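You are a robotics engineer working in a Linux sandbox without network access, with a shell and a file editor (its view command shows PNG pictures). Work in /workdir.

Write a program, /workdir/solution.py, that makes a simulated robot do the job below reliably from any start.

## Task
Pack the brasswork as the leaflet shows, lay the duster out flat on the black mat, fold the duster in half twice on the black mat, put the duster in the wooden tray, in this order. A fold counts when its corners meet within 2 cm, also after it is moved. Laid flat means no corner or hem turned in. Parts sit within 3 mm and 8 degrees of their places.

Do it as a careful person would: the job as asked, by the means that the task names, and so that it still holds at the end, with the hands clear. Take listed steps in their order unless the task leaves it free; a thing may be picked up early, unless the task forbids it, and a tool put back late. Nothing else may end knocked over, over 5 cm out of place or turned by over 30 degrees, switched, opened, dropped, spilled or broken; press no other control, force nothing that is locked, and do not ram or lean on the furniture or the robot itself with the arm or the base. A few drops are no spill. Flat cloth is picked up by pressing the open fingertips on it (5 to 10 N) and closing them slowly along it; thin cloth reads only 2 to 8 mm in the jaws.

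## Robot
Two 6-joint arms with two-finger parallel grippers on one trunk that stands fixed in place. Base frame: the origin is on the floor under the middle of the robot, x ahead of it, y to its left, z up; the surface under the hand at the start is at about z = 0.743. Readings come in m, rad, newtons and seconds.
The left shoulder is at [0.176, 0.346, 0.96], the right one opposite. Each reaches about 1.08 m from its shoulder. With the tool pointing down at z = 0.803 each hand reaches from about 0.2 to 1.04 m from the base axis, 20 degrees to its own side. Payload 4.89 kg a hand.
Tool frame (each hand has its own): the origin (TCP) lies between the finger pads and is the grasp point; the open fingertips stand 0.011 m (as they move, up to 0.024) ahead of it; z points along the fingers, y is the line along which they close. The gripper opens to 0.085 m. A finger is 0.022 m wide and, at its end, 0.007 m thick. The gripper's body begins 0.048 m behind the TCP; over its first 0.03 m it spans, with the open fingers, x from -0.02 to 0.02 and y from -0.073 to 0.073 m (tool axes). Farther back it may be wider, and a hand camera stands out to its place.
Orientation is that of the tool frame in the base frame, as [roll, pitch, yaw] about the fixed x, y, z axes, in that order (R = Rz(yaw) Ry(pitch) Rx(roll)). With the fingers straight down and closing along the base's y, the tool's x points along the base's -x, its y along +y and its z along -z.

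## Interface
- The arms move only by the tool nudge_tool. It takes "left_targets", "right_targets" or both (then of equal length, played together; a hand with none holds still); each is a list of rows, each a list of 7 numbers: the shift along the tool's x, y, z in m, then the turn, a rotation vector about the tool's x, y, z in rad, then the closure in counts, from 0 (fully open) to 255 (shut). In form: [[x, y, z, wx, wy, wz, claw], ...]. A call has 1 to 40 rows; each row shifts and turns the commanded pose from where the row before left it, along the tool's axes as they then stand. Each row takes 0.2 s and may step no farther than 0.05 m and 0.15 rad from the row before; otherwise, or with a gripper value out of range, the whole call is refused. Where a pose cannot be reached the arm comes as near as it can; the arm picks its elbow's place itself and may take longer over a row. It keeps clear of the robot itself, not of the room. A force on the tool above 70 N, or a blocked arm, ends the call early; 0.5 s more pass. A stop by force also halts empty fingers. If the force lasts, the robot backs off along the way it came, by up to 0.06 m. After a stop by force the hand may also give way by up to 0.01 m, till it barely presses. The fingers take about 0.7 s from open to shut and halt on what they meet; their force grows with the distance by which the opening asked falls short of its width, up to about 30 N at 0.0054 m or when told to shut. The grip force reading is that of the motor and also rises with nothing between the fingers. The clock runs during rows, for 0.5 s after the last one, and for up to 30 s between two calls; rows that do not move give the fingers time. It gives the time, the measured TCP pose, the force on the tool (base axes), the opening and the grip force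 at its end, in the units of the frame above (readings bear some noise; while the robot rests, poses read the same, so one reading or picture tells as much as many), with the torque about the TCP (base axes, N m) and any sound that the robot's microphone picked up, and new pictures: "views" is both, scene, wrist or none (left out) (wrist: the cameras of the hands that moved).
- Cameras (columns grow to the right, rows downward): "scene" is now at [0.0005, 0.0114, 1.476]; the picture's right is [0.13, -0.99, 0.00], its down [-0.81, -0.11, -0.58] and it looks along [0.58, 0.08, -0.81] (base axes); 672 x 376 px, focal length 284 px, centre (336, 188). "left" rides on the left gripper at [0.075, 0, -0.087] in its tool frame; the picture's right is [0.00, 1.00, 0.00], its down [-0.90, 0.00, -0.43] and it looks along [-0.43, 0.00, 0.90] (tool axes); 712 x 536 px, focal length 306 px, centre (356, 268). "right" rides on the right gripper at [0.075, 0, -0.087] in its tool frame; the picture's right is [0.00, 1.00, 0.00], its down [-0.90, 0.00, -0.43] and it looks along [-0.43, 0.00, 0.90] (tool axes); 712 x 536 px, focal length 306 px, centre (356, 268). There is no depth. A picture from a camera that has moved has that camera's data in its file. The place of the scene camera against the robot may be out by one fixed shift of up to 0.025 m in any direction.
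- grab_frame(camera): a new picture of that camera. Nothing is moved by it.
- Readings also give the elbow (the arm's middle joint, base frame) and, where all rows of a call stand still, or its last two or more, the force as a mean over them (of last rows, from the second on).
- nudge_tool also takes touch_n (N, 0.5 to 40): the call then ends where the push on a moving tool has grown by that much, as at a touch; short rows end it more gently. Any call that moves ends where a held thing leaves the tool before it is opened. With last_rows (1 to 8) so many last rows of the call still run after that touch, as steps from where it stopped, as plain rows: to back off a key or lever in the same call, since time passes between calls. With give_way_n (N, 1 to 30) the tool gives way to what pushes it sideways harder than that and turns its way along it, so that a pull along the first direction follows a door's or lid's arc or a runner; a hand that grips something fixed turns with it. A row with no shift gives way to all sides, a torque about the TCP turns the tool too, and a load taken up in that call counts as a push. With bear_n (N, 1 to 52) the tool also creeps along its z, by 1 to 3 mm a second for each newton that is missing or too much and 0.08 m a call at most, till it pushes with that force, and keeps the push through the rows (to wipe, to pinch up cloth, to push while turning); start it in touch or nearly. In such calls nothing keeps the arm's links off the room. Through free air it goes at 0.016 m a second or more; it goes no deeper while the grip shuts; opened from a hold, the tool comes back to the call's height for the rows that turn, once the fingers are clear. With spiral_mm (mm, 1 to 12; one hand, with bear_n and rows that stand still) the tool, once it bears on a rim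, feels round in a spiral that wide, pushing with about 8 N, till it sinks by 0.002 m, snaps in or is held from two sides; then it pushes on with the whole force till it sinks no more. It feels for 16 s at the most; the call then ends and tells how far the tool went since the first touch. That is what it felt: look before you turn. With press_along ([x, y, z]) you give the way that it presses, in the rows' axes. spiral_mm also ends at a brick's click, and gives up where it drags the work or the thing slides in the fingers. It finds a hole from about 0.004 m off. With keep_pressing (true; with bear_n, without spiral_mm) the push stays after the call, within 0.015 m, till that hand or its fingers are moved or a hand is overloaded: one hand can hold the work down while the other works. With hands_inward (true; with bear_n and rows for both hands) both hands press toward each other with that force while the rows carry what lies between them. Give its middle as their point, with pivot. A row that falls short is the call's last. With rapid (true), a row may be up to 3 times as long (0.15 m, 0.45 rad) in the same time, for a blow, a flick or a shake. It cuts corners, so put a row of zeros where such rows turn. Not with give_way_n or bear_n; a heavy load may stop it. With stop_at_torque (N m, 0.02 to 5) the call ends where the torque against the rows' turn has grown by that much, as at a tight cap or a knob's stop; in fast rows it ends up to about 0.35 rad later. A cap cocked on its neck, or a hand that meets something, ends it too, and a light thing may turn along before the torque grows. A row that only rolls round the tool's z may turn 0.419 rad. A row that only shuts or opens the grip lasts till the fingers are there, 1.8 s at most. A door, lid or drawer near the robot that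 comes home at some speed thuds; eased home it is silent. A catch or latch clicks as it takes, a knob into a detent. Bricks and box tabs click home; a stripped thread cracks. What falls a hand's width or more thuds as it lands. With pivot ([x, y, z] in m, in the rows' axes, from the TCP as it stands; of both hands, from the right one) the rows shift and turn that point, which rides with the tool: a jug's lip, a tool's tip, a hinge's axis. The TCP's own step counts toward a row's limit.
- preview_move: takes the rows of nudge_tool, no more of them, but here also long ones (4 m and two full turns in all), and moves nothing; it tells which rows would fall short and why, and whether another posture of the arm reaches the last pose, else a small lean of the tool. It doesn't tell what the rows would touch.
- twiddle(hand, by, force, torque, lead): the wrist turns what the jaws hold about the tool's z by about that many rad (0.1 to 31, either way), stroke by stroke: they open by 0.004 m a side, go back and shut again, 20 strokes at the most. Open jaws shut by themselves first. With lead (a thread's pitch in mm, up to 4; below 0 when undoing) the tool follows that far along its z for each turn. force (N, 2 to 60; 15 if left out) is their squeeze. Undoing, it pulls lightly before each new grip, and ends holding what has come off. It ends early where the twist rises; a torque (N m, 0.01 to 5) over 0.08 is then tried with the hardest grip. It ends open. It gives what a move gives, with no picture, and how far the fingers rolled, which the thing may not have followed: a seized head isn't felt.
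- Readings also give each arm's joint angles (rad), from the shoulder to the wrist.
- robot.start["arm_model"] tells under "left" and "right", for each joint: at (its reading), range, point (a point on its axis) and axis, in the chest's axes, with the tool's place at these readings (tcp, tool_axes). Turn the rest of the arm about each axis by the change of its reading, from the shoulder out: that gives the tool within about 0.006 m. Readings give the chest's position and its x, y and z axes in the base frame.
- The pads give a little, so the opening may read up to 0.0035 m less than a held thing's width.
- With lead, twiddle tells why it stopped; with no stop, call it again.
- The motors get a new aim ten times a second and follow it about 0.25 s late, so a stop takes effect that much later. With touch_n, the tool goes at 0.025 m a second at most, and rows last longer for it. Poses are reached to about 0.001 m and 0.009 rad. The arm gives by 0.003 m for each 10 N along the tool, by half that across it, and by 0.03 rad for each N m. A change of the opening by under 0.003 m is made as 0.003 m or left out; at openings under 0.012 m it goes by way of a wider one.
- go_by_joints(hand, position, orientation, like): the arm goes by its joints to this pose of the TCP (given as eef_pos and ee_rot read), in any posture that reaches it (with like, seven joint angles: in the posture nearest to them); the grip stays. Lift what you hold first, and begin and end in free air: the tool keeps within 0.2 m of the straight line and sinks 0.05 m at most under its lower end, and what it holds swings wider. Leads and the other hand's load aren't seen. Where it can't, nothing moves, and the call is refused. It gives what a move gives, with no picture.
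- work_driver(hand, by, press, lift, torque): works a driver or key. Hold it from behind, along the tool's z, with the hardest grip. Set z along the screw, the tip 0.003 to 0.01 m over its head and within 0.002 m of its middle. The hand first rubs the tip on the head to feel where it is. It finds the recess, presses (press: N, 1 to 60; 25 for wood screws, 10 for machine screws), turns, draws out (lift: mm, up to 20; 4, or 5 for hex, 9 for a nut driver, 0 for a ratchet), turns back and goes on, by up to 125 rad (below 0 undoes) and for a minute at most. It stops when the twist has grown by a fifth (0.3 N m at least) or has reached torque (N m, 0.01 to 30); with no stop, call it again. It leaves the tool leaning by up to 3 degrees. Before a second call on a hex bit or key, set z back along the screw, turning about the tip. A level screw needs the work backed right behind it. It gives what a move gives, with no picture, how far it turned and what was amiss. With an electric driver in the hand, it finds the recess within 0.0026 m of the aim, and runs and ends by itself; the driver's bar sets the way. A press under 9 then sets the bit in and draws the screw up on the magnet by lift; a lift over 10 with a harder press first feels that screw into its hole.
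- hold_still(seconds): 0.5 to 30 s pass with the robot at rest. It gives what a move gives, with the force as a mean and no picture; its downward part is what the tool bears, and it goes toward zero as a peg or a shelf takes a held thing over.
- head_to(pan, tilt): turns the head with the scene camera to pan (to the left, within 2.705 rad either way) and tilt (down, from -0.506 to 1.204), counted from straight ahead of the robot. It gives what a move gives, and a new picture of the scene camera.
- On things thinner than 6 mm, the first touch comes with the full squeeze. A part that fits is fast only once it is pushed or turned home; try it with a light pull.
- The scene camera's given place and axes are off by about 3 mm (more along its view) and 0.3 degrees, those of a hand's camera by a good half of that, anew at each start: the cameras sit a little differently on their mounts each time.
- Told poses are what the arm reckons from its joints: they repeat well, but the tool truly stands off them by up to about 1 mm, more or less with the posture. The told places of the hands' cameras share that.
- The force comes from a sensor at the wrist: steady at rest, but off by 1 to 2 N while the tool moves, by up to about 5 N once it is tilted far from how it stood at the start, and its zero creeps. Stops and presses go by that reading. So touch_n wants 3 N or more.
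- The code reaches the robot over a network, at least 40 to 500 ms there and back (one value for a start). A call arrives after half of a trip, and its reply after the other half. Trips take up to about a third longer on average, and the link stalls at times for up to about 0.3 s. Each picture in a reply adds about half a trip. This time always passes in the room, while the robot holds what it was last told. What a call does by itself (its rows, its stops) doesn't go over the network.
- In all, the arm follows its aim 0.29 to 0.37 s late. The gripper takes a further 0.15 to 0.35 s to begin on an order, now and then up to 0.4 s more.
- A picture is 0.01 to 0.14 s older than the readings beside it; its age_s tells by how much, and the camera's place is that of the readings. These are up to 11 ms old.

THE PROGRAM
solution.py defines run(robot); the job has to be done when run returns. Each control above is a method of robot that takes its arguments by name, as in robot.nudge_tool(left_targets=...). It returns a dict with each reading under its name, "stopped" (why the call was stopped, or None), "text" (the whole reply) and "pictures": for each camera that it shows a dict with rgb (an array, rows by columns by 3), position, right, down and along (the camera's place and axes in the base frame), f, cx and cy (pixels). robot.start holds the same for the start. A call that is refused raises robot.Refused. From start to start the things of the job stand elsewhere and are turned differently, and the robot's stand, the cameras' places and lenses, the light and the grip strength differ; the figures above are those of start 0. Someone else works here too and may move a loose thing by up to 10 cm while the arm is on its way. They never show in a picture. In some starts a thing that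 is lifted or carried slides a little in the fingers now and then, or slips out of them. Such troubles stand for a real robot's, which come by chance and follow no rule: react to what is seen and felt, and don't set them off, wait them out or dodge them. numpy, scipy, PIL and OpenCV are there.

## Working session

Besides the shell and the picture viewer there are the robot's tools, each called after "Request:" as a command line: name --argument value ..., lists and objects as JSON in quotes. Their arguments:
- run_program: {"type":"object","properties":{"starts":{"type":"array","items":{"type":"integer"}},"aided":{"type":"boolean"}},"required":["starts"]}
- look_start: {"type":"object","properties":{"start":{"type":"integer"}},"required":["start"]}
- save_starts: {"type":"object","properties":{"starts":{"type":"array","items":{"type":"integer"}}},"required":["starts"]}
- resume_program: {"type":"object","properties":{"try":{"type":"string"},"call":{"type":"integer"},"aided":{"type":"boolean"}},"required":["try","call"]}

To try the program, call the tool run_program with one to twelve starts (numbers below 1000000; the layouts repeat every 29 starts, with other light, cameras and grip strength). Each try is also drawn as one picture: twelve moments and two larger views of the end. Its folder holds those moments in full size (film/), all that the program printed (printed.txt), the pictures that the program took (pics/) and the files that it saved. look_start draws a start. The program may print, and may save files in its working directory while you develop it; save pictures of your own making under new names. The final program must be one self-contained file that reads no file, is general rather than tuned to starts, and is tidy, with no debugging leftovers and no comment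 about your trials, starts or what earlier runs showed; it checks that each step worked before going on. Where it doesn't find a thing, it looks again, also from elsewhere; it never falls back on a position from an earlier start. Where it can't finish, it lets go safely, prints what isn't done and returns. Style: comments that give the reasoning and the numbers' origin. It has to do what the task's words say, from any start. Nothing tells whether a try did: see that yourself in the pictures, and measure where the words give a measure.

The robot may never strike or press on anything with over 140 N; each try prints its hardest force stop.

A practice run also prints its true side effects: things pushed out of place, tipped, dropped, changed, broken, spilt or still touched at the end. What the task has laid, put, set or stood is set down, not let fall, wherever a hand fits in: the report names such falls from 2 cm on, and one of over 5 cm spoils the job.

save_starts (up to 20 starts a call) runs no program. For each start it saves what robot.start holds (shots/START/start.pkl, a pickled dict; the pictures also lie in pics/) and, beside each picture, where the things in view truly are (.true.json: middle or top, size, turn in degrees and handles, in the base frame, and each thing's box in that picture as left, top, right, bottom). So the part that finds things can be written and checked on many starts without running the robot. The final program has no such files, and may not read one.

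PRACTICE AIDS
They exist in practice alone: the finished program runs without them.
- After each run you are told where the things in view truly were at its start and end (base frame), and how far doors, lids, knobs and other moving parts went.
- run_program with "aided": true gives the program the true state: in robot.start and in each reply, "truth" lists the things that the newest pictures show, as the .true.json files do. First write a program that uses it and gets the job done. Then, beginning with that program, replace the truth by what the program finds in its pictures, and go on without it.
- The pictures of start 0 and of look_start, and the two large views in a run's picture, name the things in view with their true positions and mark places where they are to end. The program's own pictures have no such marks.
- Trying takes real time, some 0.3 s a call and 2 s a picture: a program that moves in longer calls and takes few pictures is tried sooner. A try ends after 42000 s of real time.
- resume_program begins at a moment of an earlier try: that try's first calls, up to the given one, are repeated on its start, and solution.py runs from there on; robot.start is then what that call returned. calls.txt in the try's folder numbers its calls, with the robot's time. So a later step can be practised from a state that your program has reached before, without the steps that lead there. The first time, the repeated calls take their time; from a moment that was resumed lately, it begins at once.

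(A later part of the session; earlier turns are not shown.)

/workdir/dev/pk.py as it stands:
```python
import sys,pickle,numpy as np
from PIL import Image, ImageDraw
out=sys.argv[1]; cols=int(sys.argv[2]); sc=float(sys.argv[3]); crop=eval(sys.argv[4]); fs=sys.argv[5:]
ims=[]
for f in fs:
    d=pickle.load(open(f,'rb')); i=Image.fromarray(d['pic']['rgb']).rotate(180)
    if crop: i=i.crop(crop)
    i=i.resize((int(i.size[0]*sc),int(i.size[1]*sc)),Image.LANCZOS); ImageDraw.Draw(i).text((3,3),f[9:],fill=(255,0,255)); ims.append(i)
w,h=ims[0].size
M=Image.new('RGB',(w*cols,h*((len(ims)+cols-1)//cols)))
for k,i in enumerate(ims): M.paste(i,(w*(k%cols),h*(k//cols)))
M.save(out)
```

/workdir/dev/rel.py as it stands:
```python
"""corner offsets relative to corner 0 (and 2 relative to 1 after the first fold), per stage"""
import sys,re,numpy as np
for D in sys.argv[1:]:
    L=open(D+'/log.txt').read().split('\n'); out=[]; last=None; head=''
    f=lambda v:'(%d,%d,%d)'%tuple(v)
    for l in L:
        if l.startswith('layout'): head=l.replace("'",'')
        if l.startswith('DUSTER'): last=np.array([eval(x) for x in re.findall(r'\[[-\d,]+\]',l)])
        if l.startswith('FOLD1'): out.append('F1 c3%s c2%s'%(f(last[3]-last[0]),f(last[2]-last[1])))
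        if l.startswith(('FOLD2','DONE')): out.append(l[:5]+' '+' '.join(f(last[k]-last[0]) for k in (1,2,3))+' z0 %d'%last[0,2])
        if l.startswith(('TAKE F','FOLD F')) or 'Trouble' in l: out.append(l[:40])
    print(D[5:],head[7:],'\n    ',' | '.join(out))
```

```bash
cd /workdir; sed -n 18,240p runs/023_start78/log.txt | grep -v PREVIEW | cut -c1-230
```

```text
  #12 grab_frame {'camera': 'left'}
LOCATE black mat [0.6358 0.0492 0.74  ] yaw -0.001 m 0.99 (err mm [ 0.8 -0.8 -1.5] tilt None yaw 90.0) 
  #14 nudge_tool  L[14] [0.5856 0.4497 0.9998] F[-0.3, -0.6, 0.0] gap 0.0852 R[14] [ 0.5474 -0.371   1.0018] F[0.0, 0.2, -0.7] gap 0.0852 t=25.2
  #15 grab_frame {'camera': 'right'}
LOCATE wooden tray [ 0.5693 -0.3709  0.74  ] yaw 0.000 m 0.89 (err mm [-0.7 -0.9  0. ] tilt 0 yaw -90.0) 
  #17 nudge_tool  L[10] [0.5854 0.4493 1.0003] F[-0.1, 0.3, 0.0] gap 0.0852 R[10] [ 0.7516 -0.3496  1.1719] F[-0.6, 0.1, -0.5] gap 0.0852 t=28.5
  #18 grab_frame {'camera': 'right'}
SEE v03 [642,-251] [679,-618] [1054,-585] [1008,-210] area 0.958 yaw 0.11
DUSTER  [643,-254,762] [680,-621,740] [1057,-587,741] [1010,-208,741] top 0.772 open 1.0
SLIDE {'r': ([0.901, -0.258], [0.951, -0.195])} () {}
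  #20 nudge_tool  L[5] [0.5852 0.449  1.0005] F[-0.1, 0.4, 0.4] gap 0.0852 t=30.6
  #22 nudge_tool  R[11] [ 0.9019 -0.2572  0.7808] F[0.1, -0.5, -0.3] gap 0.0116 t=33.7
  #23 nudge_tool  R[5] [ 0.901  -0.2574  0.7717] F[-0.2, -0.5, -1.1] gap 0.0116 t=35.5
  #24 nudge_tool {'bear_n': 7, 'press_along': [0.43496553411123023, 0.0, 0.900447102352677]} R[3] [ 0.9015 -0.2573  0.7678] F[-2.1, -1.0, 9.5] gap 0.0116 t=36.9
  #25 nudge_tool {'bear_n': 7, 'press_along': [0.43496553411123023, 0.0, 0.900447102352677]} R[5] [ 0.9499 -0.1958  0.7678] F[-2.1, -2.0, 7.1] gap 0.0116 t=38.7
  #26 nudge_tool  R[2] [ 0.9494 -0.1959  0.835 ] F[0.2, -0.1, -1.6] gap 0.0116 t=39.9
SLID True {'r': [-0.3, 0.31, 0.9]}
  #28 nudge_tool  L[13] [0.5855 0.4487 1.0003] F[0.1, 0.1, -0.1] gap 0.0852 R[13] [ 0.7906 -0.3521  1.1727] F[-0.7, 0.3, -0.4] gap 0.0852 t=44.2
  #29 grab_frame {'camera': 'right'}
SEE v04 [687,-178] [714,-556] [1086,-531] [1055,-155] area 0.963 yaw 0.07
DUSTER  [687,-177,747] [715,-557,741] [1090,-532,741] [1057,-151,741] top 0.759 open 1.0
SLIDE {'l': ([0.713, -0.205], [0.743, 0.111]), 'r': ([0.903, -0.205], [0.932, 0.097])} () {}
  #31 nudge_tool  L[18] [ 0.7116 -0.2008  0.7783] F[-0.9, 0.7, -1.9] gap 0.0124 R[18] [ 0.8992 -0.21    0.7785] F[-0.7, -0.7, 1.5] gap 0.0124 t=49.0
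  #32 nudge_tool  L[4] [ 0.7109 -0.2016  0.771 ] F[-0.4, 0.6, -1.7] gap 0.0124 R[4] [ 0.9008 -0.2099  0.7713] F[-0.8, -0.6, 1.5] gap 0.0124 t=50.6
  #33 nudge_tool {'bear_n': 7, 'press_along': [0.5646424733950353, 0.0, 0.8253356149096782]} L[3] [ 0.7111 -0.2014  0.7701] F[-3.5, 4.3, 11.2] gap 0.0124 R[3] [ 0.9006 -0.2098  0.7674] F[-0.9, -0.1, 2.8] gap 0.0124 t=52.0
  #34 nudge_tool {'bear_n': 7, 'press_along': [0.5646424733950353, 0.0, 0.8253356149096782]} L[17] [0.7407 0.1133 0.7699] F[-0.9, -5.5, 6.4] gap 0.0116 R[17] [0.9278 0.0933 0.7665] F[-1.6, -2.6, 5.6] gap 0.0124 t=56.2
  #35 nudge_tool  L[2] [0.7404 0.1145 0.8352] F[-0.9, 0.6, -2.4] gap 0.0112 R[2] [0.9276 0.0929 0.8359] F[-1.8, 0.0, 1.4] gap 0.0124 t=57.3
SLID True {'l': [-0.29, 0.48, 0.83], 'r': [-0.34, -0.45, 0.83]}
  #37 nudge_tool  L[18] [0.7745 0.0376 1.1727] F[-0.1, -0.2, -0.6] gap 0.0852 R[18] [ 0.5861 -0.391   1.0003] F[0.5, 0.5, -0.7] gap 0.0124 t=62.8
  #38 grab_frame {'camera': 'left'}
SEE v05 [726,134] [718,-241] [1093,-243] [1082,135] area 0.953 yaw 0.00
DUSTER  [727,135,744] [718,-243,741] [1096,-245,741] [1086,138,741] top 0.758 open 1.0
SLIDE {'l': ([0.748, 0.109], [0.473, 0.112]), 'r': ([0.745, -0.202], [0.469, -0.199])} () {}
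  #40 nudge_tool  L[10] [0.7477 0.1095 0.7791] F[-0.8, 0.1, -1.4] gap 0.0120 R[10] [ 0.7443 -0.2022  0.7797] F[0.1, -0.5, -0.1] gap 0.0124 t=66.0
  #41 nudge_tool  L[5] [0.7462 0.11   0.7762] F[-2.9, 1.8, 7.2] gap 0.0124 R[5] [ 0.7439 -0.2023  0.7714] F[-0.8, 0.6, 0.6] gap 0.0124 t=67.8
  #42 nudge_tool {'bear_n': 7, 'press_along': [0.43496553411123023, 0.0, 0.900447102352677]} L[3] [0.7459 0.11   0.7762] F[-2.9, 1.9, 7.1] gap 0.0124 R[3] [ 0.744  -0.2022  0.771 ] F[-2.3, 0.1, 8.5] gap 0.0124 t=69.2
  #43 nudge_tool {'bear_n': 7, 'press_along': [0.43496553411123023, 0.0, 0.900447102352677]} L[15] [0.4746 0.1118 0.7695] F[6.3, -1.6, 6.5] gap 0.0120 R[15] [ 0.4703 -0.1982  0.7708] F[4.4, -0.4, 7.3] gap 0.0124 t=73.0
  #44 nudge_tool  L[2] [0.473  0.1119 0.8362] F[-0.6, 0.3, -2.5] gap 0.0120 R[2] [ 0.4685 -0.1984  0.8364] F[-1.4, -0.5, -0.4] gap 0.0124 t=74.2
SLID True {'l': [-0.42, 0.11, 0.9], 'r': [-0.43, -0.06, 0.9]}
  #46 nudge_tool  L[12] [ 0.5274 -0.0503  1.1723] F[-0.1, 0.0, -0.5] gap 0.0852 R[12] [ 0.5858 -0.3912  1.0005] F[0.1, 0.6, -0.1] gap 0.0124 t=78.4
  #47 grab_frame {'camera': 'left'}
SEE v06 [616,106] [449,-229] [815,-335] [939,-65] area 0.834 yaw -0.41
DUSTER  [616,107,744] [450,-232,744] [739,-354,741] [943,-63,741] top 0.778 open 0.88
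SLIDE {'l': ([0.626, 0.075], [0.475, 0.106]), 'r': ([0.487, -0.186], [0.453, -0.189])} () {}
  #49 nudge_tool  L[11] [0.6248 0.0756 0.7794] F[0.1, -0.1, -0.9] gap 0.0120 R[11] [ 0.4871 -0.1863  0.7795] F[-1.2, -0.7, 0.5] gap 0.0124 t=81.9
  #50 nudge_tool  L[4] [0.6254 0.0758 0.7719] F[-0.6, 0.3, -0.9] gap 0.0120 R[4] [ 0.4862 -0.1864  0.7714] F[-0.7, -0.3, 0.2] gap 0.0124 t=83.5
  #51 nudge_tool {'bear_n': 7, 'press_along': [0.43496553411123023, 0.0, 0.900447102352677]} L[3] [0.6244 0.0763 0.7701] F[-1.4, 1.4, 10.8] gap 0.0128 R[3] [ 0.4844 -0.1867  0.7707] F[-0.5, 0.0, 1.9] gap 0.0124 t=84.9
  #52 nudge_tool {'bear_n': 7, 'press_along': [0.43496553411123023, 0.0, 0.900447102352677]} L[10] [0.4773 0.1047 0.77  ] F[3.4, -4.4, 6.8] gap 0.0128 R[10] [ 0.4558 -0.1904  0.7704] F[2.5, -3.4, 7.8] gap 0.0128 t=87.7
  #53 nudge_tool  L[2] [0.4758 0.106  0.8359] F[-0.4, -0.2, -1.7] gap 0.0120 R[2] [ 0.4539 -0.1895  0.8379] F[-0.8, 0.2, -0.3] gap 0.0120 t=89.0
SLID True {'l': [-0.41, 0.15, 0.9], 'r': [-0.43, -0.1, 0.9]}
  #55 nudge_tool  L[12] [ 0.5256 -0.0507  1.1722] F[0.1, -0.1, -0.6] gap 0.0852 R[12] [ 0.5862 -0.3908  1.0004] F[0.3, -0.2, 0.2] gap 0.0120 t=93.1
  #56 grab_frame {'camera': 'left'}
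SEE v07 [460,127] [428,-241] [775,-296] [829,69] area 0.882 yaw -0.14
DUSTER  [460,127,744] [429,-244,741] [776,-298,741] [829,71,744] top 0.764 open 0.93
SLIDE {'l': ([0.481, 0.098], [0.465, 0.171]), 'r': ([0.801, 0.044], [0.789, 0.161])} () {}
  #58 nudge_tool  L[14] [0.4795 0.0978 0.7801] F[-1.0, 0.1, -1.6] gap 0.0124 R[14] [0.8017 0.0428 0.7786] F[-0.7, 0.0, -0.8] gap 0.0120 t=97.1
  #59 nudge_tool  L[5] [0.4805 0.0977 0.7718] F[-0.9, 0.3, -1.5] gap 0.0124 R[5] [0.8004 0.0436 0.7716] F[-1.6, 0.3, -0.6] gap 0.0120 t=98.9
  #60 nudge_tool {'bear_n': 7, 'press_along': [0.43496553411123023, 0.0, 0.900447102352677]} L[3] [0.4781 0.0978 0.7704] F[-0.3, -1.4, 1.1] gap 0.0128 R[3] [0.8006 0.0439 0.7711] F[-1.5, -2.1, 8.6] gap 0.0120 t=100.3
  #61 nudge_tool {'bear_n': 7, 'press_along': [0.43496553411123023, 0.0, 0.900447102352677]} L[8] [0.4664 0.1698 0.7703] F[-1.0, -6.8, 7.4] gap 0.0128 R[8] [0.7881 0.1599 0.7707] F[-1.8, -5.7, 6.6] gap 0.0128 t=103.3
  #62 nudge_tool  L[2] [0.4665 0.1709 0.8365] F[-0.8, 0.0, -2.6] gap 0.0116 R[2] [0.7867 0.1621 0.8357] F[-0.1, 0.0, -0.7] gap 0.0120 t=105.2
SLID True {'l': [-0.4, 0.17, 0.9], 'r': [-0.39, 0.18, 0.9]}
  #64 nudge_tool  L[18] [0.525  0.0074 1.1728] F[0.0, -0.1, -0.9] gap 0.0852 R[18] [ 0.587  -0.3909  1.0007] F[0.6, -0.3, -0.6] gap 0.0120 t=110.5
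  #65 grab_frame {'camera': 'left'}
SEE v08 [450,195] [439,-185] [813,-193] [813,186] area 0.956 yaw -0.02
DUSTER  [451,196,744] [439,-184,744] [815,-193,744] [814,188,744] top 0.759 open 1.0
SLIDE {'l': ([0.796, 0.168], [0.81, 0.167])} () {'step': 0.01}
  #67 nudge_tool  R[5] [ 0.5864 -0.3912  1.0008] F[0.6, -0.4, 0.3] gap 0.0120 t=112.7
  #69 nudge_tool  L[18] [0.794  0.1686 0.7775] F[0.8, -0.6, 1.0] gap 0.0124 t=117.4
  #70 nudge_tool  L[4] [0.7963 0.1681 0.7719] F[-0.1, -0.7, 1.2] gap 0.0124 t=118.9
  #71 nudge_tool {'bear_n': 7, 'press_along': [0.43496553411123023, 0.0, 0.900447102352677]} L[3] [0.7963 0.168  0.7708] F[0.7, -0.5, 5.3] gap 0.0124 t=120.3
  #72 nudge_tool {'bear_n': 7, 'press_along': [0.43496553411123023, 0.0, 0.900447102352677]} L[2] [0.8104 0.1656 0.7701] F[-1.9, 0.6, 6.2] gap 0.0000 t=122.5
  #73 nudge_tool  L[2] [0.8097 0.1659 0.8379] F[0.1, -0.8, 0.1] gap 0.0120 t=123.7
SLID True {'l': [0.15, -0.41, 0.9]}
  #75 nudge_tool  L[20] [0.5259 0.0015 1.1726] F[0.0, 0.1, -0.8] gap 0.0852 R[20] [ 0.5864 -0.3916  1.0006] F[0.4, 0.1, -0.5] gap 0.0120 t=129.3
  #76 grab_frame {'camera': 'left'}
SEE v09 [459,197] [443,-180] [813,-194] [824,183] area 0.960 yaw -0.04
DUSTER  [460,199,744] [442,-180,744] [815,-193,744] [824,184,744] top 0.758 open 1.0
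SLIDE {'l': ([0.806, 0.165], [0.788, 0.165])} () {'step': 0.01}
  #78 nudge_tool  R[5] [ 0.5855 -0.3904  0.9996] F[1.1, 0.4, 0.0] gap 0.0120 t=131.5
  #80 nudge_tool  L[13] [0.806  0.1661 0.7803] F[-0.3, -0.2, -1.4] gap 0.0124 t=135.0
  #81 nudge_tool  L[5] [0.8047 0.1652 0.7722] F[-0.9, -0.2, -0.9] gap 0.0124 t=136.8
  #82 nudge_tool {'bear_n': 7, 'press_along': [0.43496553411123023, 0.0, 0.900447102352677]} L[3] [0.805  0.1648 0.7702] F[-10.7, 0.7, 15.9] gap 0.0124 t=138.2
  #83 nudge_tool {'bear_n': 7, 'press_along': [0.43496553411123023, 0.0, 0.900447102352677]} L[2] [0.7896 0.1656 0.7697] F[3.4, 0.3, 4.5] gap 0.0124 t=139.3
  #84 nudge_tool  L[2] [0.7881 0.1661 0.8358] F[-0.6, 0.0, -2.4] gap 0.0124 t=140.5
SLID True {'l': [-0.43, 0.07, 0.9]}
  #86 nudge_tool  L[14] [0.5296 0.0018 1.1721] F[-0.4, 0.2, -0.6] gap 0.0852 R[14] [ 0.5853 -0.3903  0.9992] F[0.0, -0.6, 0.3] gap 0.0120 t=145.5
  #87 grab_frame {'camera': 'left'}
SEE v10 [460,198] [442,-179] [814,-193] [813,182] area 0.953 yaw -0.03
DUSTER  [460,199,744] [442,-180,744] [815,-193,744] [814,184,744] top 0.758 open 0.99
SLIDE {'l': ([0.795, 0.165], [0.819, 0.165])} () {'step': 0.01}
  #89 nudge_tool  R[5] [ 0.5863 -0.3913  1.0002] F[0.5, -0.2, -0.3] gap 0.0120 t=147.6
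  #91 nudge_tool  L[17] [0.7933 0.1622 0.7784] F[0.6, 1.3, -0.3] gap 0.0124 t=151.9
  #92 nudge_tool  L[4] [0.7942 0.1616 0.7715] F[0.0, 0.9, -0.1] gap 0.0124 t=153.5
  #93 nudge_tool {'bear_n': 7, 'press_along': [0.29552020666133966, 0.0, 0.9553364891256061]} L[3] [0.7944 0.1615 0.7705] F[-1.8, 0.9, 9.2] gap 0.0128 t=154.9
  #94 nudge_tool {'bear_n': 7, 'press_along': [0.29552020666133966, 0.0, 0.9553364891256061]} L[3] [0.8173 0.1617 0.7704] F[-5.5, 0.5, 5.8] gap 0.0120 t=156.9
  #95 nudge_tool  L[2] [0.8175 0.1619 0.8363] F[0.2, 0.7, -1.4] gap 0.0112 t=158.1
SLID True {'l': [0.07, 0.29, 0.96]}
  #97 nudge_tool  L[19] [0.5289 0.0022 1.173 ] F[-0.4, 0.1, -0.3] gap 0.0852 R[19] [ 0.5863 -0.3912  1.0003] F[0.3, -0.5, 0.0] gap 0.0120 t=163.8
  #98 grab_frame {'camera': 'left'}
SEE v11 [466,202] [442,-176] [812,-194] [835,180] area 0.959 yaw -0.06
DUSTER  [467,202,744] [443,-177,744] [815,-193,744] [835,182,744] top 0.757 open 1.0
SLIDE {'r': ([0.796, -0.175], [0.804, -0.18])} () {'step': 0.01}
  #100 nudge_tool  L[15] [0.586  0.4483 0.9998] F[0.1, 0.0, -0.4] gap 0.0852 t=168.0
  #102 nudge_tool  R[19] [ 0.7945 -0.1757  0.7783] F[-0.3, -1.1, 2.0] gap 0.0120 t=172.7
  #103 nudge_tool  R[4] [ 0.7953 -0.176   0.7718] F[-0.6, -0.4, 1.3] gap 0.0120 t=174.3
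  #104 nudge_tool {'bear_n': 7, 'press_along': [0.43496553411123023, 0.0, 0.900447102352677]} R[3] [ 0.7954 -0.1761  0.7711] F[-2.4, -0.8, 7.8] gap 0.0124 t=175.7
  #105 nudge_tool {'bear_n': 7, 'press_along': [0.43496553411123023, 0.0, 0.900447102352677]} R[1] [ 0.8031 -0.1799  0.7699] F[-2.4, 0.9, 4.2] gap 0.0120 t=176.6
  #106 nudge_tool  R[2] [ 0.804  -0.1801  0.8383] F[-1.2, -1.3, 1.4] gap 0.0120 t=177.8
SLID True {'r': [0.11, -0.42, 0.9]}
  #108 nudge_tool  L[21] [0.5343 0.0042 1.1737] F[-0.2, 0.0, -0.8] gap 0.0852 R[21] [ 0.5845 -0.3906  0.9992] F[-0.7, -0.3, -0.2] gap 0.0120 t=182.9
  #109 grab_frame {'camera': 'left'}
SEE v12 [467,202] [443,-177] [817,-197] [835,179] area 0.963 yaw -0.06
DUSTER  [467,202,744] [443,-177,744] [818,-196,744] [835,182,744] top 0.757 open 1.0
SLIDE {'l': ([0.817, 0.162], [0.826, 0.163])} () {'step': 0.01}
  #111 nudge_tool  R[5] [ 0.5858 -0.3914  1.0005] F[0.2, 0.1, 0.3] gap 0.0120 t=185.1
  #113 nudge_tool  L[15] [0.8183 0.1622 0.7806] F[-0.6, 1.1, -1.4] gap 0.0116 t=188.9
  #114 nudge_tool  L[5] [0.8163 0.1626 0.7712] F[-0.1, 1.5, -0.8] gap 0.0116 t=190.7
  #115 nudge_tool {'bear_n': 7, 'press_along': [0.43496553411123023, 0.0, 0.900447102352677]} L[3] [0.8165 0.163  0.7705] F[-2.8, 1.3, 9.0] gap 0.0120 t=192.1
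  #116 nudge_tool {'bear_n': 7, 'press_along': [0.43496553411123023, 0.0, 0.900447102352677]} L[1] [0.8243 0.1637 0.7702] F[-6.7, 0.2, 7.6] gap 0.0132 t=193.1
  #117 nudge_tool  L[2] [0.8254 0.1636 0.8353] F[-0.3, 0.8, -1.5] gap 0.0116 t=194.2 STOP: stopped in row 2 (left hand): the held thing left the tool; the commanded pose is now the measured one
SLID True {'l': [-0.07, 0.43, 0.9]}
  #119 nudge_tool  L[17] [0.5368 0.0021 1.173 ] F[-0.7, 0.2, -0.3] gap 0.0852 R[17] [ 0.586  -0.3913  1.0004] F[-0.6, 0.2, 0.3] gap 0.0120 t=199.5
  #120 grab_frame {'camera': 'left'}
SEE v13 [472,204] [444,-174] [817,-196] [840,178] area 0.964 yaw -0.07
DUSTER  [472,204,744] [444,-174,744] [819,-196,744] [840,180,744] top 0.756 open 1.0
SLIDE {'l': ([0.488, 0.185], [0.479, 0.185])} () {'step': 0.01}
  #122 nudge_tool  R[5] [ 0.5859 -0.3902  1.0003] F[-0.1, -0.7, -0.3] gap 0.0120 t=201.7
  #124 nudge_tool  L[11] [0.4887 0.1843 0.7792] F[-1.1, 0.1, -1.2] gap 0.0124 t=204.7
  #125 nudge_tool  L[4] [0.4868 0.1856 0.7713] F[-0.8, -0.2, -1.6] gap 0.0124 t=206.3
  #126 nudge_tool {'bear_n': 7, 'press_along': [0.43496553411123023, 0.0, 0.900447102352677]} L[3] [0.4862 0.1857 0.7693] F[-8.3, 3.0, 19.0] gap 0.0120 t=207.7
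  #127 nudge_tool {'bear_n': 7, 'press_along': [0.43496553411123023, 0.0, 0.900447102352677]} L[1] [0.4816 0.1846 0.7693] F[4.9, -0.1, 4.5] gap 0.0124 t=208.7
  #128 nudge_tool  L[2] [0.4788 0.1845 0.837 ] F[-1.0, -0.2, -2.0] gap 0.0124 t=209.9
SLID True {'l': [-0.43, 0.1, 0.9]}
  #130 nudge_tool  L[13] [0.5392 0.0023 1.1714] F[-0.1, -0.1, -0.9] gap 0.0852 R[13] [ 0.586  -0.3907  1.0002] F[-0.1, 0.3, 0.1] gap 0.0120 t=214.2
  #131 grab_frame {'camera': 'left'}
SEE v14 [469,204] [444,-174] [817,-196] [840,179] area 0.967 yaw -0.06
DUSTER  [469,204,744] [444,-174,744] [819,-196,744] [840,180,744] top 0.752 open 1.0
FLAT
  #132 nudge_tool  R[14] [ 0.8104 -0.1256  0.768 ] F[0.1, 0.8, -0.3] gap 0.0440 t=218.0
  #133 nudge_tool {'bear_n': 12} R[7] [ 0.8107 -0.1253  0.7654] F[-2.3, -1.3, 11.8] gap 0.0452 t=220.2
  #134 nudge_tool {'bear_n': 12} R[4] [ 0.8072 -0.1251  0.7673] F[9.5, 0.1, 12.0] gap 0.0280 t=221.8
  #135 nudge_tool {'bear_n': 12} R[3] [ 0.7968 -0.1252  0.768 ] F[9.9, 1.0, 12.3] gap 0.0116 t=223.1
  #136 nudge_tool  R[1] [ 0.7942 -0.1251  0.7682] F[6.1, 0.8, 7.5] gap 0.0108 t=224.1
  #137 nudge_tool  R[6] [ 0.7903 -0.125   0.7677] F[5.3, 0.5, 7.1] gap 0.0024 t=226.9
TAKE True 
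  #138 nudge_tool  L[16] [0.8219 0.1109 0.7684] F[0.1, 0.2, -0.4] gap 0.0392 t=230.9
  #139 nudge_tool {'bear_n': 12} L[7] [0.8238 0.1099 0.7656] F[-0.7, 1.1, 11.5] gap 0.0404 t=233.1
  #140 nudge_tool {'bear_n': 12} L[6] [0.8257 0.1094 0.7665] F[44.7, -6.2, 5.7] gap 0.0312 t=235.0
  #141 nudge_tool  L[1] [0.8257 0.1094 0.7665] F[46.8, -6.5, 0.1] gap 0.0312 t=236.0
  #142 nudge_tool  L[6] [0.8248 0.1096 0.7664] F[53.7, -7.1, -2.9] gap 0.0332 t=238.0
TAKE True 
  #143 grab_frame {'camera': 'right'}
  #144 grab_frame {'camera': 'left'}
DUSTER taken v16 [472,205,744] [444,-174,744] [813,-186,744] [843,177,744] top 0.759 open 0.98
  #145 nudge_tool  L[7] [0.8161 0.1101 0.7693] F[0.5, -0.4, 1.2] gap 0.0556 R[7] [ 0.784  -0.1243  0.7696] F[0.2, -0.1, -0.4] gap 0.0024 t=239.4 STOP: stopped in row 3 (left hand): the force on the tool passed its limit at 102 N (
  #146 nudge_tool  L[24] [0.502  0.1295 0.7751] F[0.4, 0.3, 0.0] gap 0.0000 R[24] [ 0.4862 -0.1069  0.777 ] F[0.5, -0.3, 0.7] gap 0.0024 t=245.0
  #147 grab_frame {'camera': 'right'}
  #148 grab_frame {'camera': 'left'}
DUSTER carried v18 [472,205,744] [444,-174,744] [505,-171,756] [742,33,744] top 0.769 open 0.58 MISS 03:320 12:62
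  #149 nudge_tool  L[6] [0.4833 0.1332 0.7764] F[0.4, 0.3, 0.1] gap 0.0348 R[6] [ 0.4664 -0.1057  0.7764] F[0.1, -0.4, 0.4] gap 0.0352 t=247.3
  #150 nudge_tool  L[6] [0.448  0.1354 0.7753] F[0.2, -0.2, 0.5] gap 0.0348 R[6] [ 0.4325 -0.1023  0.775 ] F[0.4, -0.2, 0.4] gap 0.0352 t=249.3
  #151 nudge_tool {'bear_n': 7} L[7] [0.4479 0.1351 0.7688] F[0.9, 0.9, 7.1] gap 0.0352 R[7] [ 0.4327 -0.1019  0.7702] F[-0.2, -0.9, 6.1] gap 0.0356 t=251.5
  #152 nudge_tool  L[3] [0.4476 0.1351 0.8268] F[0.3, 0.1, -0.2] gap 0.0348 R[3] [ 0.4321 -0.1024  0.8281] F[-0.6, -1.0, 0.7] gap 0.0352 t=252.9
FOLD True 
  #154 nudge_tool  L[23] [ 0.4507 -0.1671  0.8073] F[-0.2, 0.4, -0.3] gap 0.0852 R[23] [ 0.5863 -0.3912  0.9997] F[-0.7, 0.2, 0.2] gap 0.0352 t=259.4
  #155 grab_frame {'camera': 'left'}
DUSTER close c2 v19 [472,205,744] [444,-174,744] [449,-173,746] [734,21,744] top 0.767 open 0.57 MISS 03:320 12:5
TRIM c2 0 [-5, 1]
SLIDE {'r': ([0.484, -0.138], [0.479, -0.137])} (2,) {'force': 6, 'step': 0.005}
  #157 nudge_tool  L[20] [0.5853 0.4496 1.0015] F[-0.2, -0.4, 0.3] gap 0.0852 t=264.4
  #159 nudge_tool  R[10] [ 0.4833 -0.1388  0.7804] F[-1.4, 0.2, 1.0] gap 0.0124 t=267.4
  #160 nudge_tool  R[4] [ 0.4833 -0.1384  0.7732] F[-0.6, 0.3, -0.1] gap 0.0124 t=268.9
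  #161 nudge_tool {'bear_n': 6, 'press_along': [0.43496553411123023, 0.0, 0.900447102352677]} R[3] [ 0.4832 -0.1386  0.7714] F[0.3, -0.1, 8.4] gap 0.0124 t=270.3
  #162 nudge_tool {'bear_n': 6, 'press_along': [0.43496553411123023, 0.0, 0.900447102352677]} R[2] [ 0.4799 -0.1379  0.7714] F[1.3, -0.4, 6.4] gap 0.0124 t=271.5
  #163 nudge_tool  R[2] [ 0.4785 -0.1371  0.8381] F[-2.2, 0.3, -0.9] gap 0.0124 t=272.6
SLID True {'r': [-0.41, -0.14, 0.9]}
  #165 nudge_tool  L[19] [ 0.4497 -0.1669  0.8077] F[-0.1, 0.0, -0.2] gap 0.0852 R[19] [ 0.5848 -0.3921  1.0005] F[-0.2, 0.1, -0.4] gap 0.0124 t=277.3
  #166 grab_frame {'camera': 'left'}
DUSTER close c2 v20 [472,205,744] [444,-174,744] [446,-172,746] [734,21,744] top 0.767 open 0.57 MISS 03:320 12:3
TRIM c2 1 [-2, 0]
  #168 nudge_tool  L[17] [0.4751 0.1966 0.8085] F[0.1, 0.3, -0.4] gap 0.0852 R[17] [ 0.5858 -0.3907  1.0005] F[-1.1, 0.2, 0.1] gap 0.0124 t=281.8
  #169 grab_frame {'camera': 'left'}
DUSTER close c3 v21 [472,205,744] [444,-174,744] [446,-172,746] [734,21,744] top 0.767 open 0.57 MISS 03:320 12:3
TRIM c3 0 [-262, 181]
SLIDE {'r': ([0.769, -0.014], [0.507, 0.167])} (2,) {'force': 6, 'step': 0.005}
  #171 nudge_tool  L[12] [0.5852 0.4508 0.9992] F[-0.3, 0.3, -0.4] gap 0.0852 t=285.3
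```

```bash
cd /workdir; python dev/pk.py /tmp/a.png 4 0.55 None runs/023_start78/v0[3-9].pkl runs/023_start78/v1[0-9].pkl
```

```text
(no output)
```

View /tmp/a.png

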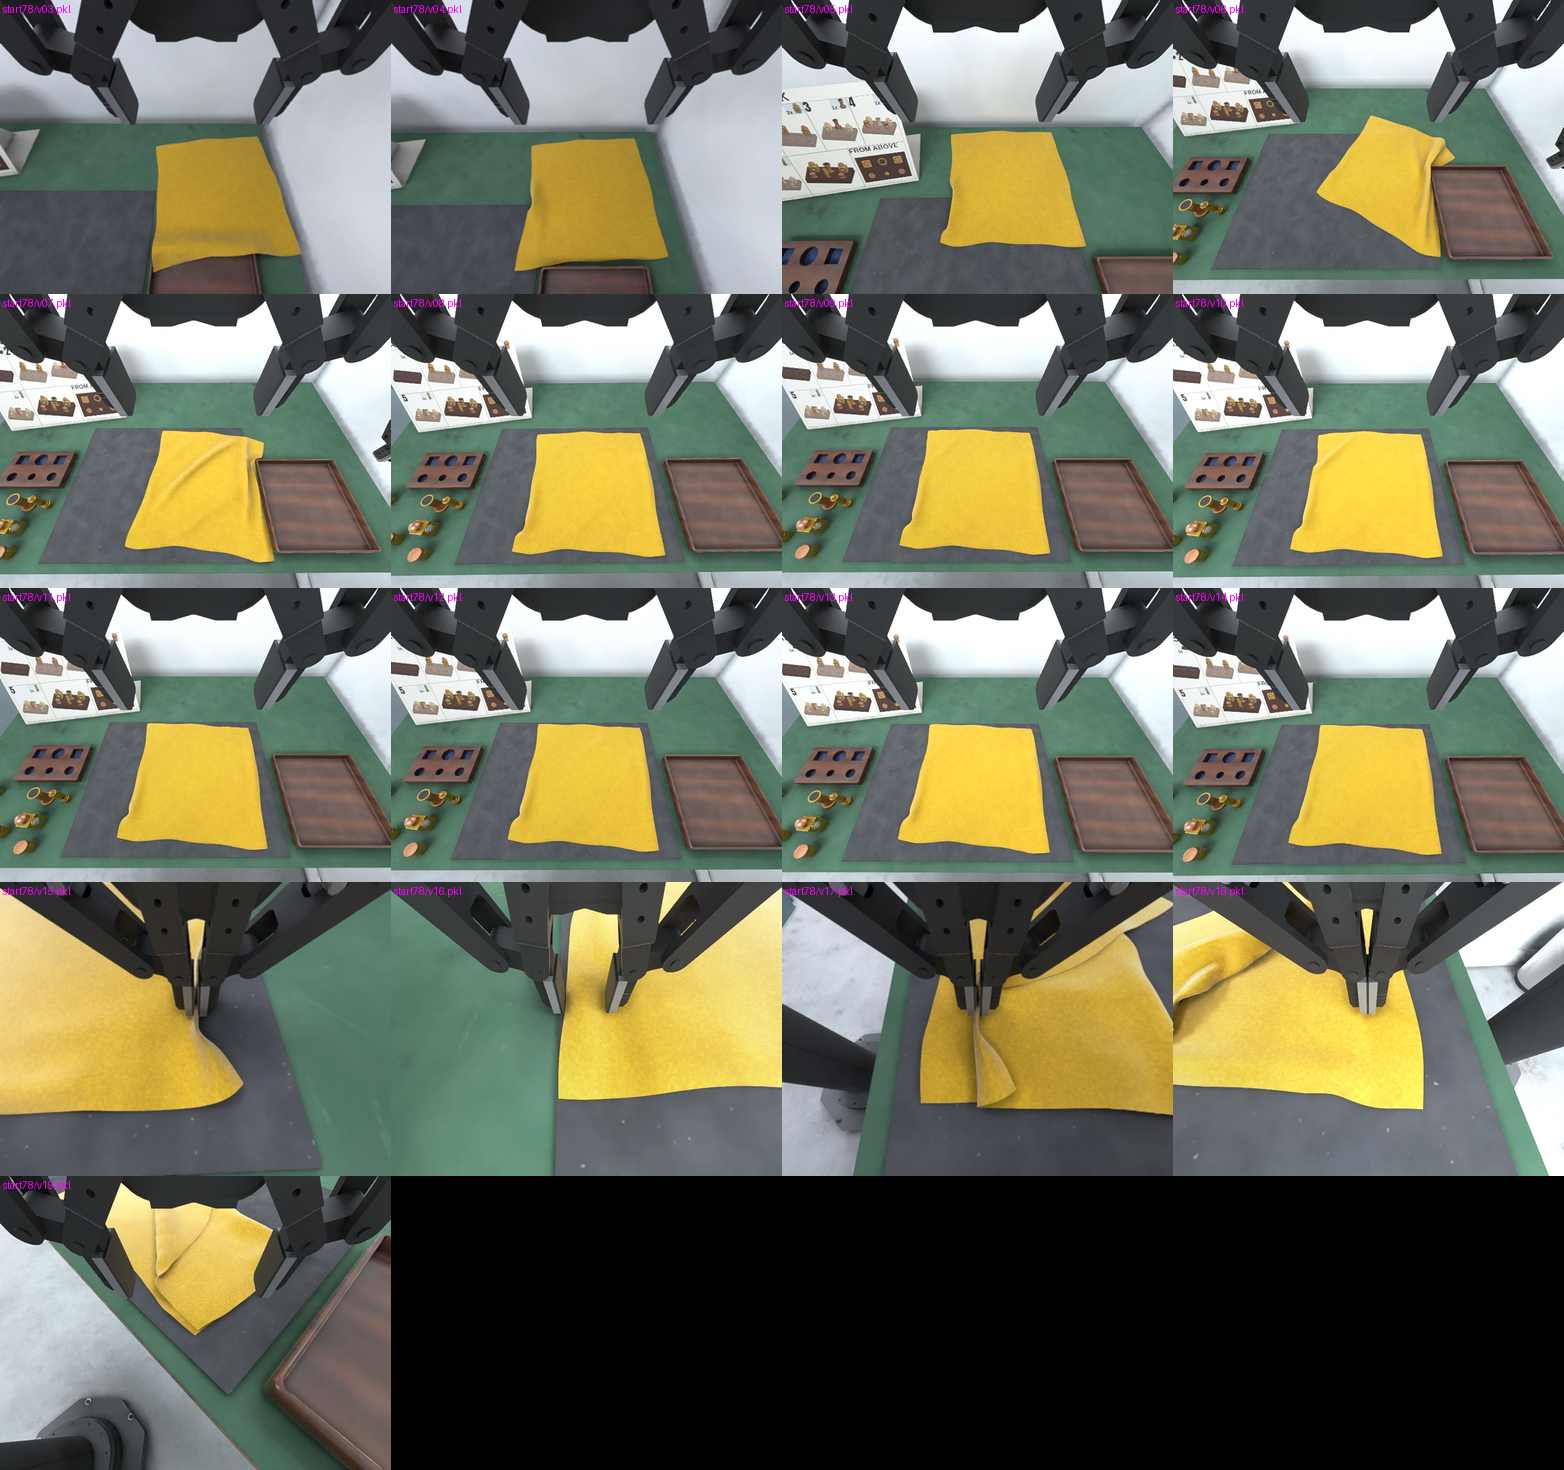

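```bash
cd /workdir; for s in 72 73; do sed -n '/^FOLD2/,/^STOW/p' runs/023_start$s/log.txt | grep -v PREVIEW | cut -c1-170; done; ls -d runs/021* | head -3; d=$(ls -d runs/021* | head -1);  grep -n "def stow" -A26 $d/solution.py; python dev/rel.py runs/021_* | cut -c1-260
```

```text
FOLD2
  #111 nudge_tool  L[13] [0.4992 0.5007 1.0001] F[-0.4, -0.2, -0.1] gap 0.0853 R[13] [ 0.4169 -0.3257  1.0009] F[0.7, -1.0, -0.8] gap 0.0848 t=194.8
  #112 grab_frame {'camera': 'right'}
LOCATE wooden tray [ 0.4561 -0.326   0.74  ] yaw 0.013 m 0.97 (err mm [ 0.1 -1.   0. ] tilt 0 yaw -89.0) 
  #114 nudge_tool  L[5] [0.5005 0.4999 0.9999] F[-0.1, -0.3, -0.1] gap 0.0853 t=196.8
  #115 nudge_tool  R[13] [0.4371 0.0825 0.7671] F[0.9, -0.6, 0.4] gap 0.0640 t=200.1
  #116 nudge_tool {'bear_n': 12} R[7] [0.4371 0.0829 0.7629] F[-0.9, -3.7, 12.2] gap 0.0660 t=202.3
  #117 nudge_tool {'bear_n': 12} R[3] [0.437  0.0822 0.763 ] F[2.3, -3.7, 12.0] gap 0.0664 t=203.6
  #118 nudge_tool {'bear_n': 12} R[3] [0.4369 0.0835 0.7627] F[4.2, -3.4, 11.0] gap 0.0660 t=204.9
  #119 nudge_tool {'bear_n': 12} R[3] [0.4369 0.0828 0.7617] F[8.4, -2.0, 11.9] gap 0.0664 t=206.2
  #120 nudge_tool {'bear_n': 12} R[3] [0.4368 0.0832 0.7617] F[8.6, -3.3, 12.7] gap 0.0660 t=207.5
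  #121 nudge_tool {'bear_n': 12} R[6] [0.4349 0.0915 0.7672] F[2.8, -12.4, 14.4] gap 0.0400 t=209.6
  #122 nudge_tool {'bear_n': 12} R[5] [0.4338 0.1077 0.7688] F[-1.4, -2.6, 11.4] gap 0.0164 t=212.0
  #123 nudge_tool  R[1] [0.4338 0.1078 0.769 ] F[0.3, -1.4, 5.1] gap 0.0164 t=212.9
  #124 nudge_tool  R[6] [0.4343 0.1112 0.7697] F[-0.5, -6.4, 7.8] gap 0.0076 t=214.8
TAKE True 
  #125 nudge_tool  R[33] [ 0.4561 -0.383   0.7823] F[0.6, -0.5, -0.6] gap 0.0048 t=222.1
  #126 nudge_tool  R[2] [ 0.4562 -0.3831  0.7822] F[1.2, -0.7, -0.4] gap 0.0348 t=223.8
  #127 nudge_tool  R[2] [ 0.456  -0.3829  0.8399] F[0.7, -0.6, -1.0] gap 0.0348 t=225.1
STOW True 
FOLD2
  #138 nudge_tool  L[13] [0.5355 0.4995 0.9988] F[0.6, -0.1, -0.6] gap 0.0850 R[13] [ 0.4699 -0.34    1.0015] F[0.6, 0.1, 0.2] gap 0.0846 t=240.8
  #139 grab_frame {'camera': 'right'}
LOCATE wooden tray [ 0.5082 -0.3403  0.74  ] yaw -0.044 m 0.96 (err mm [0.2 2.7 0. ] tilt 0 yaw -93.0) 
  #141 nudge_tool  L[5] [0.5369 0.4991 1.0001] F[0.2, 0.1, 0.1] gap 0.0850 t=243.2
  #142 nudge_tool  R[14] [0.4859 0.0923 0.7683] F[0.0, 0.3, 0.8] gap 0.0640 t=246.9
  #143 nudge_tool {'bear_n': 12} R[7] [0.4871 0.0903 0.7631] F[-1.7, -2.9, 11.1] gap 0.0655 t=249.1
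  #144 nudge_tool {'bear_n': 12} R[3] [0.4867 0.0914 0.7629] F[-2.6, -3.4, 12.6] gap 0.0655 t=250.5
  #145 nudge_tool {'bear_n': 12} R[3] [0.4867 0.0914 0.7626] F[-1.0, -1.8, 10.1] gap 0.0651 t=251.9
  #146 nudge_tool {'bear_n': 12} R[3] [0.4869 0.092  0.7623] F[-4.4, -2.1, 10.8] gap 0.0651 t=253.2
  #147 nudge_tool {'bear_n': 12} R[3] [0.4868 0.0923 0.7624] F[-5.1, -2.8, 11.4] gap 0.0651 t=254.6
  #148 nudge_tool {'bear_n': 12} R[6] [0.487  0.1011 0.767 ] F[-1.5, -9.7, 12.2] gap 0.0394 t=256.6
  #149 nudge_tool {'bear_n': 12} R[5] [0.4845 0.1121 0.769 ] F[-1.3, -7.9, 10.9] gap 0.0172 t=258.4
  #150 nudge_tool  R[1] [0.4846 0.1131 0.769 ] F[-0.3, -4.6, 6.0] gap 0.0164 t=259.4
  #151 nudge_tool  R[6] [0.4839 0.1188 0.7696] F[0.2, -1.8, 5.5] gap 0.0062 t=261.3
TAKE True 
  #152 nudge_tool  R[34] [ 0.5045 -0.3981  0.7818] F[0.1, 0.5, 1.8] gap 0.0039 t=268.9
  #153 nudge_tool  R[2] [ 0.5044 -0.398   0.7818] F[0.1, 0.2, 0.3] gap 0.0351 t=270.9
  #154 nudge_tool  R[2] [ 0.505  -0.3978  0.8398] F[0.2, 0.0, 0.1] gap 0.0351 t=272.1
STOW True 
runs/021_start58
runs/021_start59
runs/021_start60
1228:    def stow(self, outline):
1229-        """Draws the folded duster by its thick edge over the rim and lays it in the middle of the tray."""
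1230-        arms = self.arms
1231-        tab = P['tab'][2]
1232-        middle = outline.corners[[NEAR_RIGHT, FAR_RIGHT]].mean(0)
1233-        inward = unit(outline.centre - middle)
1234-        hold = Hold(RIGHT, outline.edge(middle, -inward) + tab * inward, inward, 0.0)
1235-        arms.withdraw({LEFT: self.parked(LEFT)}, CLEAR_Z)
1236-        if not self.take(hold, 4, tab):
1237-            self.let_go([hold])
1238-            return False
1239-        self.peek([hold], 'taken')
1240-        back = toward(np.pi / 2 + wrap(self.tray.yaw, np.pi / 2))
1241-        end = self.tray.foot[:2] - back * (SIDE / 4 - tab + P['right'])
1242-        there = Hold(RIGHT, end, back, 0.0)
1243-        height = P['carry']
1244-        tip = at(end, CLOTH_Z + 0.015)
1245-        arms.move({RIGHT: [hold.pose(at(hold.pin - height * inward, CLOTH_Z + height), 0.0, -0.3),
1246-                           there.pose(at(end + height * back, CLOTH_Z + height), 0.0, -0.1), there.pose(tip, 0.0, 0.0)]}, step=0.018)
1247-        held = self.holding([hold])
1248-        self.peek([hold], 'carried')
1249-        self.let_go([there])
1250-        return held
1251-
1252-# ---- development harness (not part of the final program)
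1253-import sys, traceback, pickle, functools
1254-np.set_printoptions(suppress=True, precision=4, linewidth=220)
021_start58 0 V 0 
     F1 c3(8,1,2) c2(-8,8,1) | FOLD2 (4,-6,9) (-3,2,3) (10,1,2) z0 744 | DONE  (2,-9,9) (-4,3,4) (9,1,2) z0 746
021_start59 1 V 1 
     F1 c3(9,2,2) c2(-11,8,2) | FOLD2 (6,4,9) (-5,4,1) (11,2,2) z0 744 | DONE  (6,-15,9) (-2,-3,2) (11,-4,2) z0 746
021_start60 2 V 2 
     F1 c3(6,0,3) c2(-5,6,2) | TAKE False  | FOLD False  | TAKE False  | FOLD False  | FOLD False 
021_start61 3 V 3 
     F1 c3(10,-1,4) c2(-3,6,1) | FOLD2 (-9,-18,12) (-6,-6,2) (10,-1,2) z0 744 | DONE  (-7,-23,11) (-3,-7,4) (11,2,2) z0 746
021_start62 4 V 0 
     F1 c3(6,2,2) c2(-25,13,8) | FOLD2 (23,5,13) (-1,7,3) (6,3,2) z0 744 | DONE  (26,-4,14) (3,7,3) (13,0,2) z0 746
021_start63 5 V 1 
     F1 c3(10,1,2) c2(-8,7,1) | FOLD2 (-4,3,7) (-8,14,0) (13,2,2) z0 744 | DONE  (-8,1,6) (-8,17,0) (10,-7,1) z0 746
021_start64 6 V 2 
     F1 c3(5,1,3) c2(-7,7,2) | TAKE False  | FOLD False  | TAKE False  | FOLD False  | FOLD2 (1,-28,17) (-10,-41,35) (-22,-50,-1) z0 744 | DONE  (-3,-39,17) (-9,16,0) (-26,-51,0) z0 746
021_start65 7 V 3 
     F1 c3(9,3,2) c2(-6,9,2) | FOLD2 (-3,-7,6) (-9,-8,1) (10,3,2) z0 744 | DONE  (-15,-26,4) (-10,-8,1) (10,2,2) z0 746
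021_start66 8 V 0 
     F1 c3(1,-2,7) c2(-10,8,1) | FOLD2 (14,10,9) (1,9,1) (1,-2,2) z0 744 | DONE  (16,-1,9) (4,11,2) (2,0,2) z0 746
021_start67 9 V 1 
     F1 c3(9,-1,9) c2(-2,8,1) | FOLD2 (-4,-13,11) (-6,0,4) (9,0,2) z0 744 |     raise Trouble(f"the {kind.name} is n | <run_path>.Trouble: the wooden tray is n
021_start68 10 V 2 
     F1 c3(10,7,4) c2(-15,10,1) | FOLD2 (16,11,12) (0,12,2) (10,7,2) z0 744 | DONE  (23,-8,12) (3,2,4) (11,2,2) z0 746
021_start69 11 V 3 
     F1 c3(-10,-14,1) c2(-21,15,0) | FOLD2 (15,16,6) (1,18,0) (-2,2,2) z0 744 | DONE  (16,1,8) (3,14,4) (1,-1,2) z0 746
```

```bash
cd /workdir; L=""; for s in 70 71 72 73 74 75 76 77; do a=$(grep -B0 "^SEE" runs/023_start$s/log.txt | tail -2 | awk '{print $2}'); for v in $a; do L="$L runs/023_start$s/$v.pkl"; done; done; python dev/pk.py /tmp/a.png 4 0.9 "(150,190,570,536)" $L
```

```text
(no output)
```

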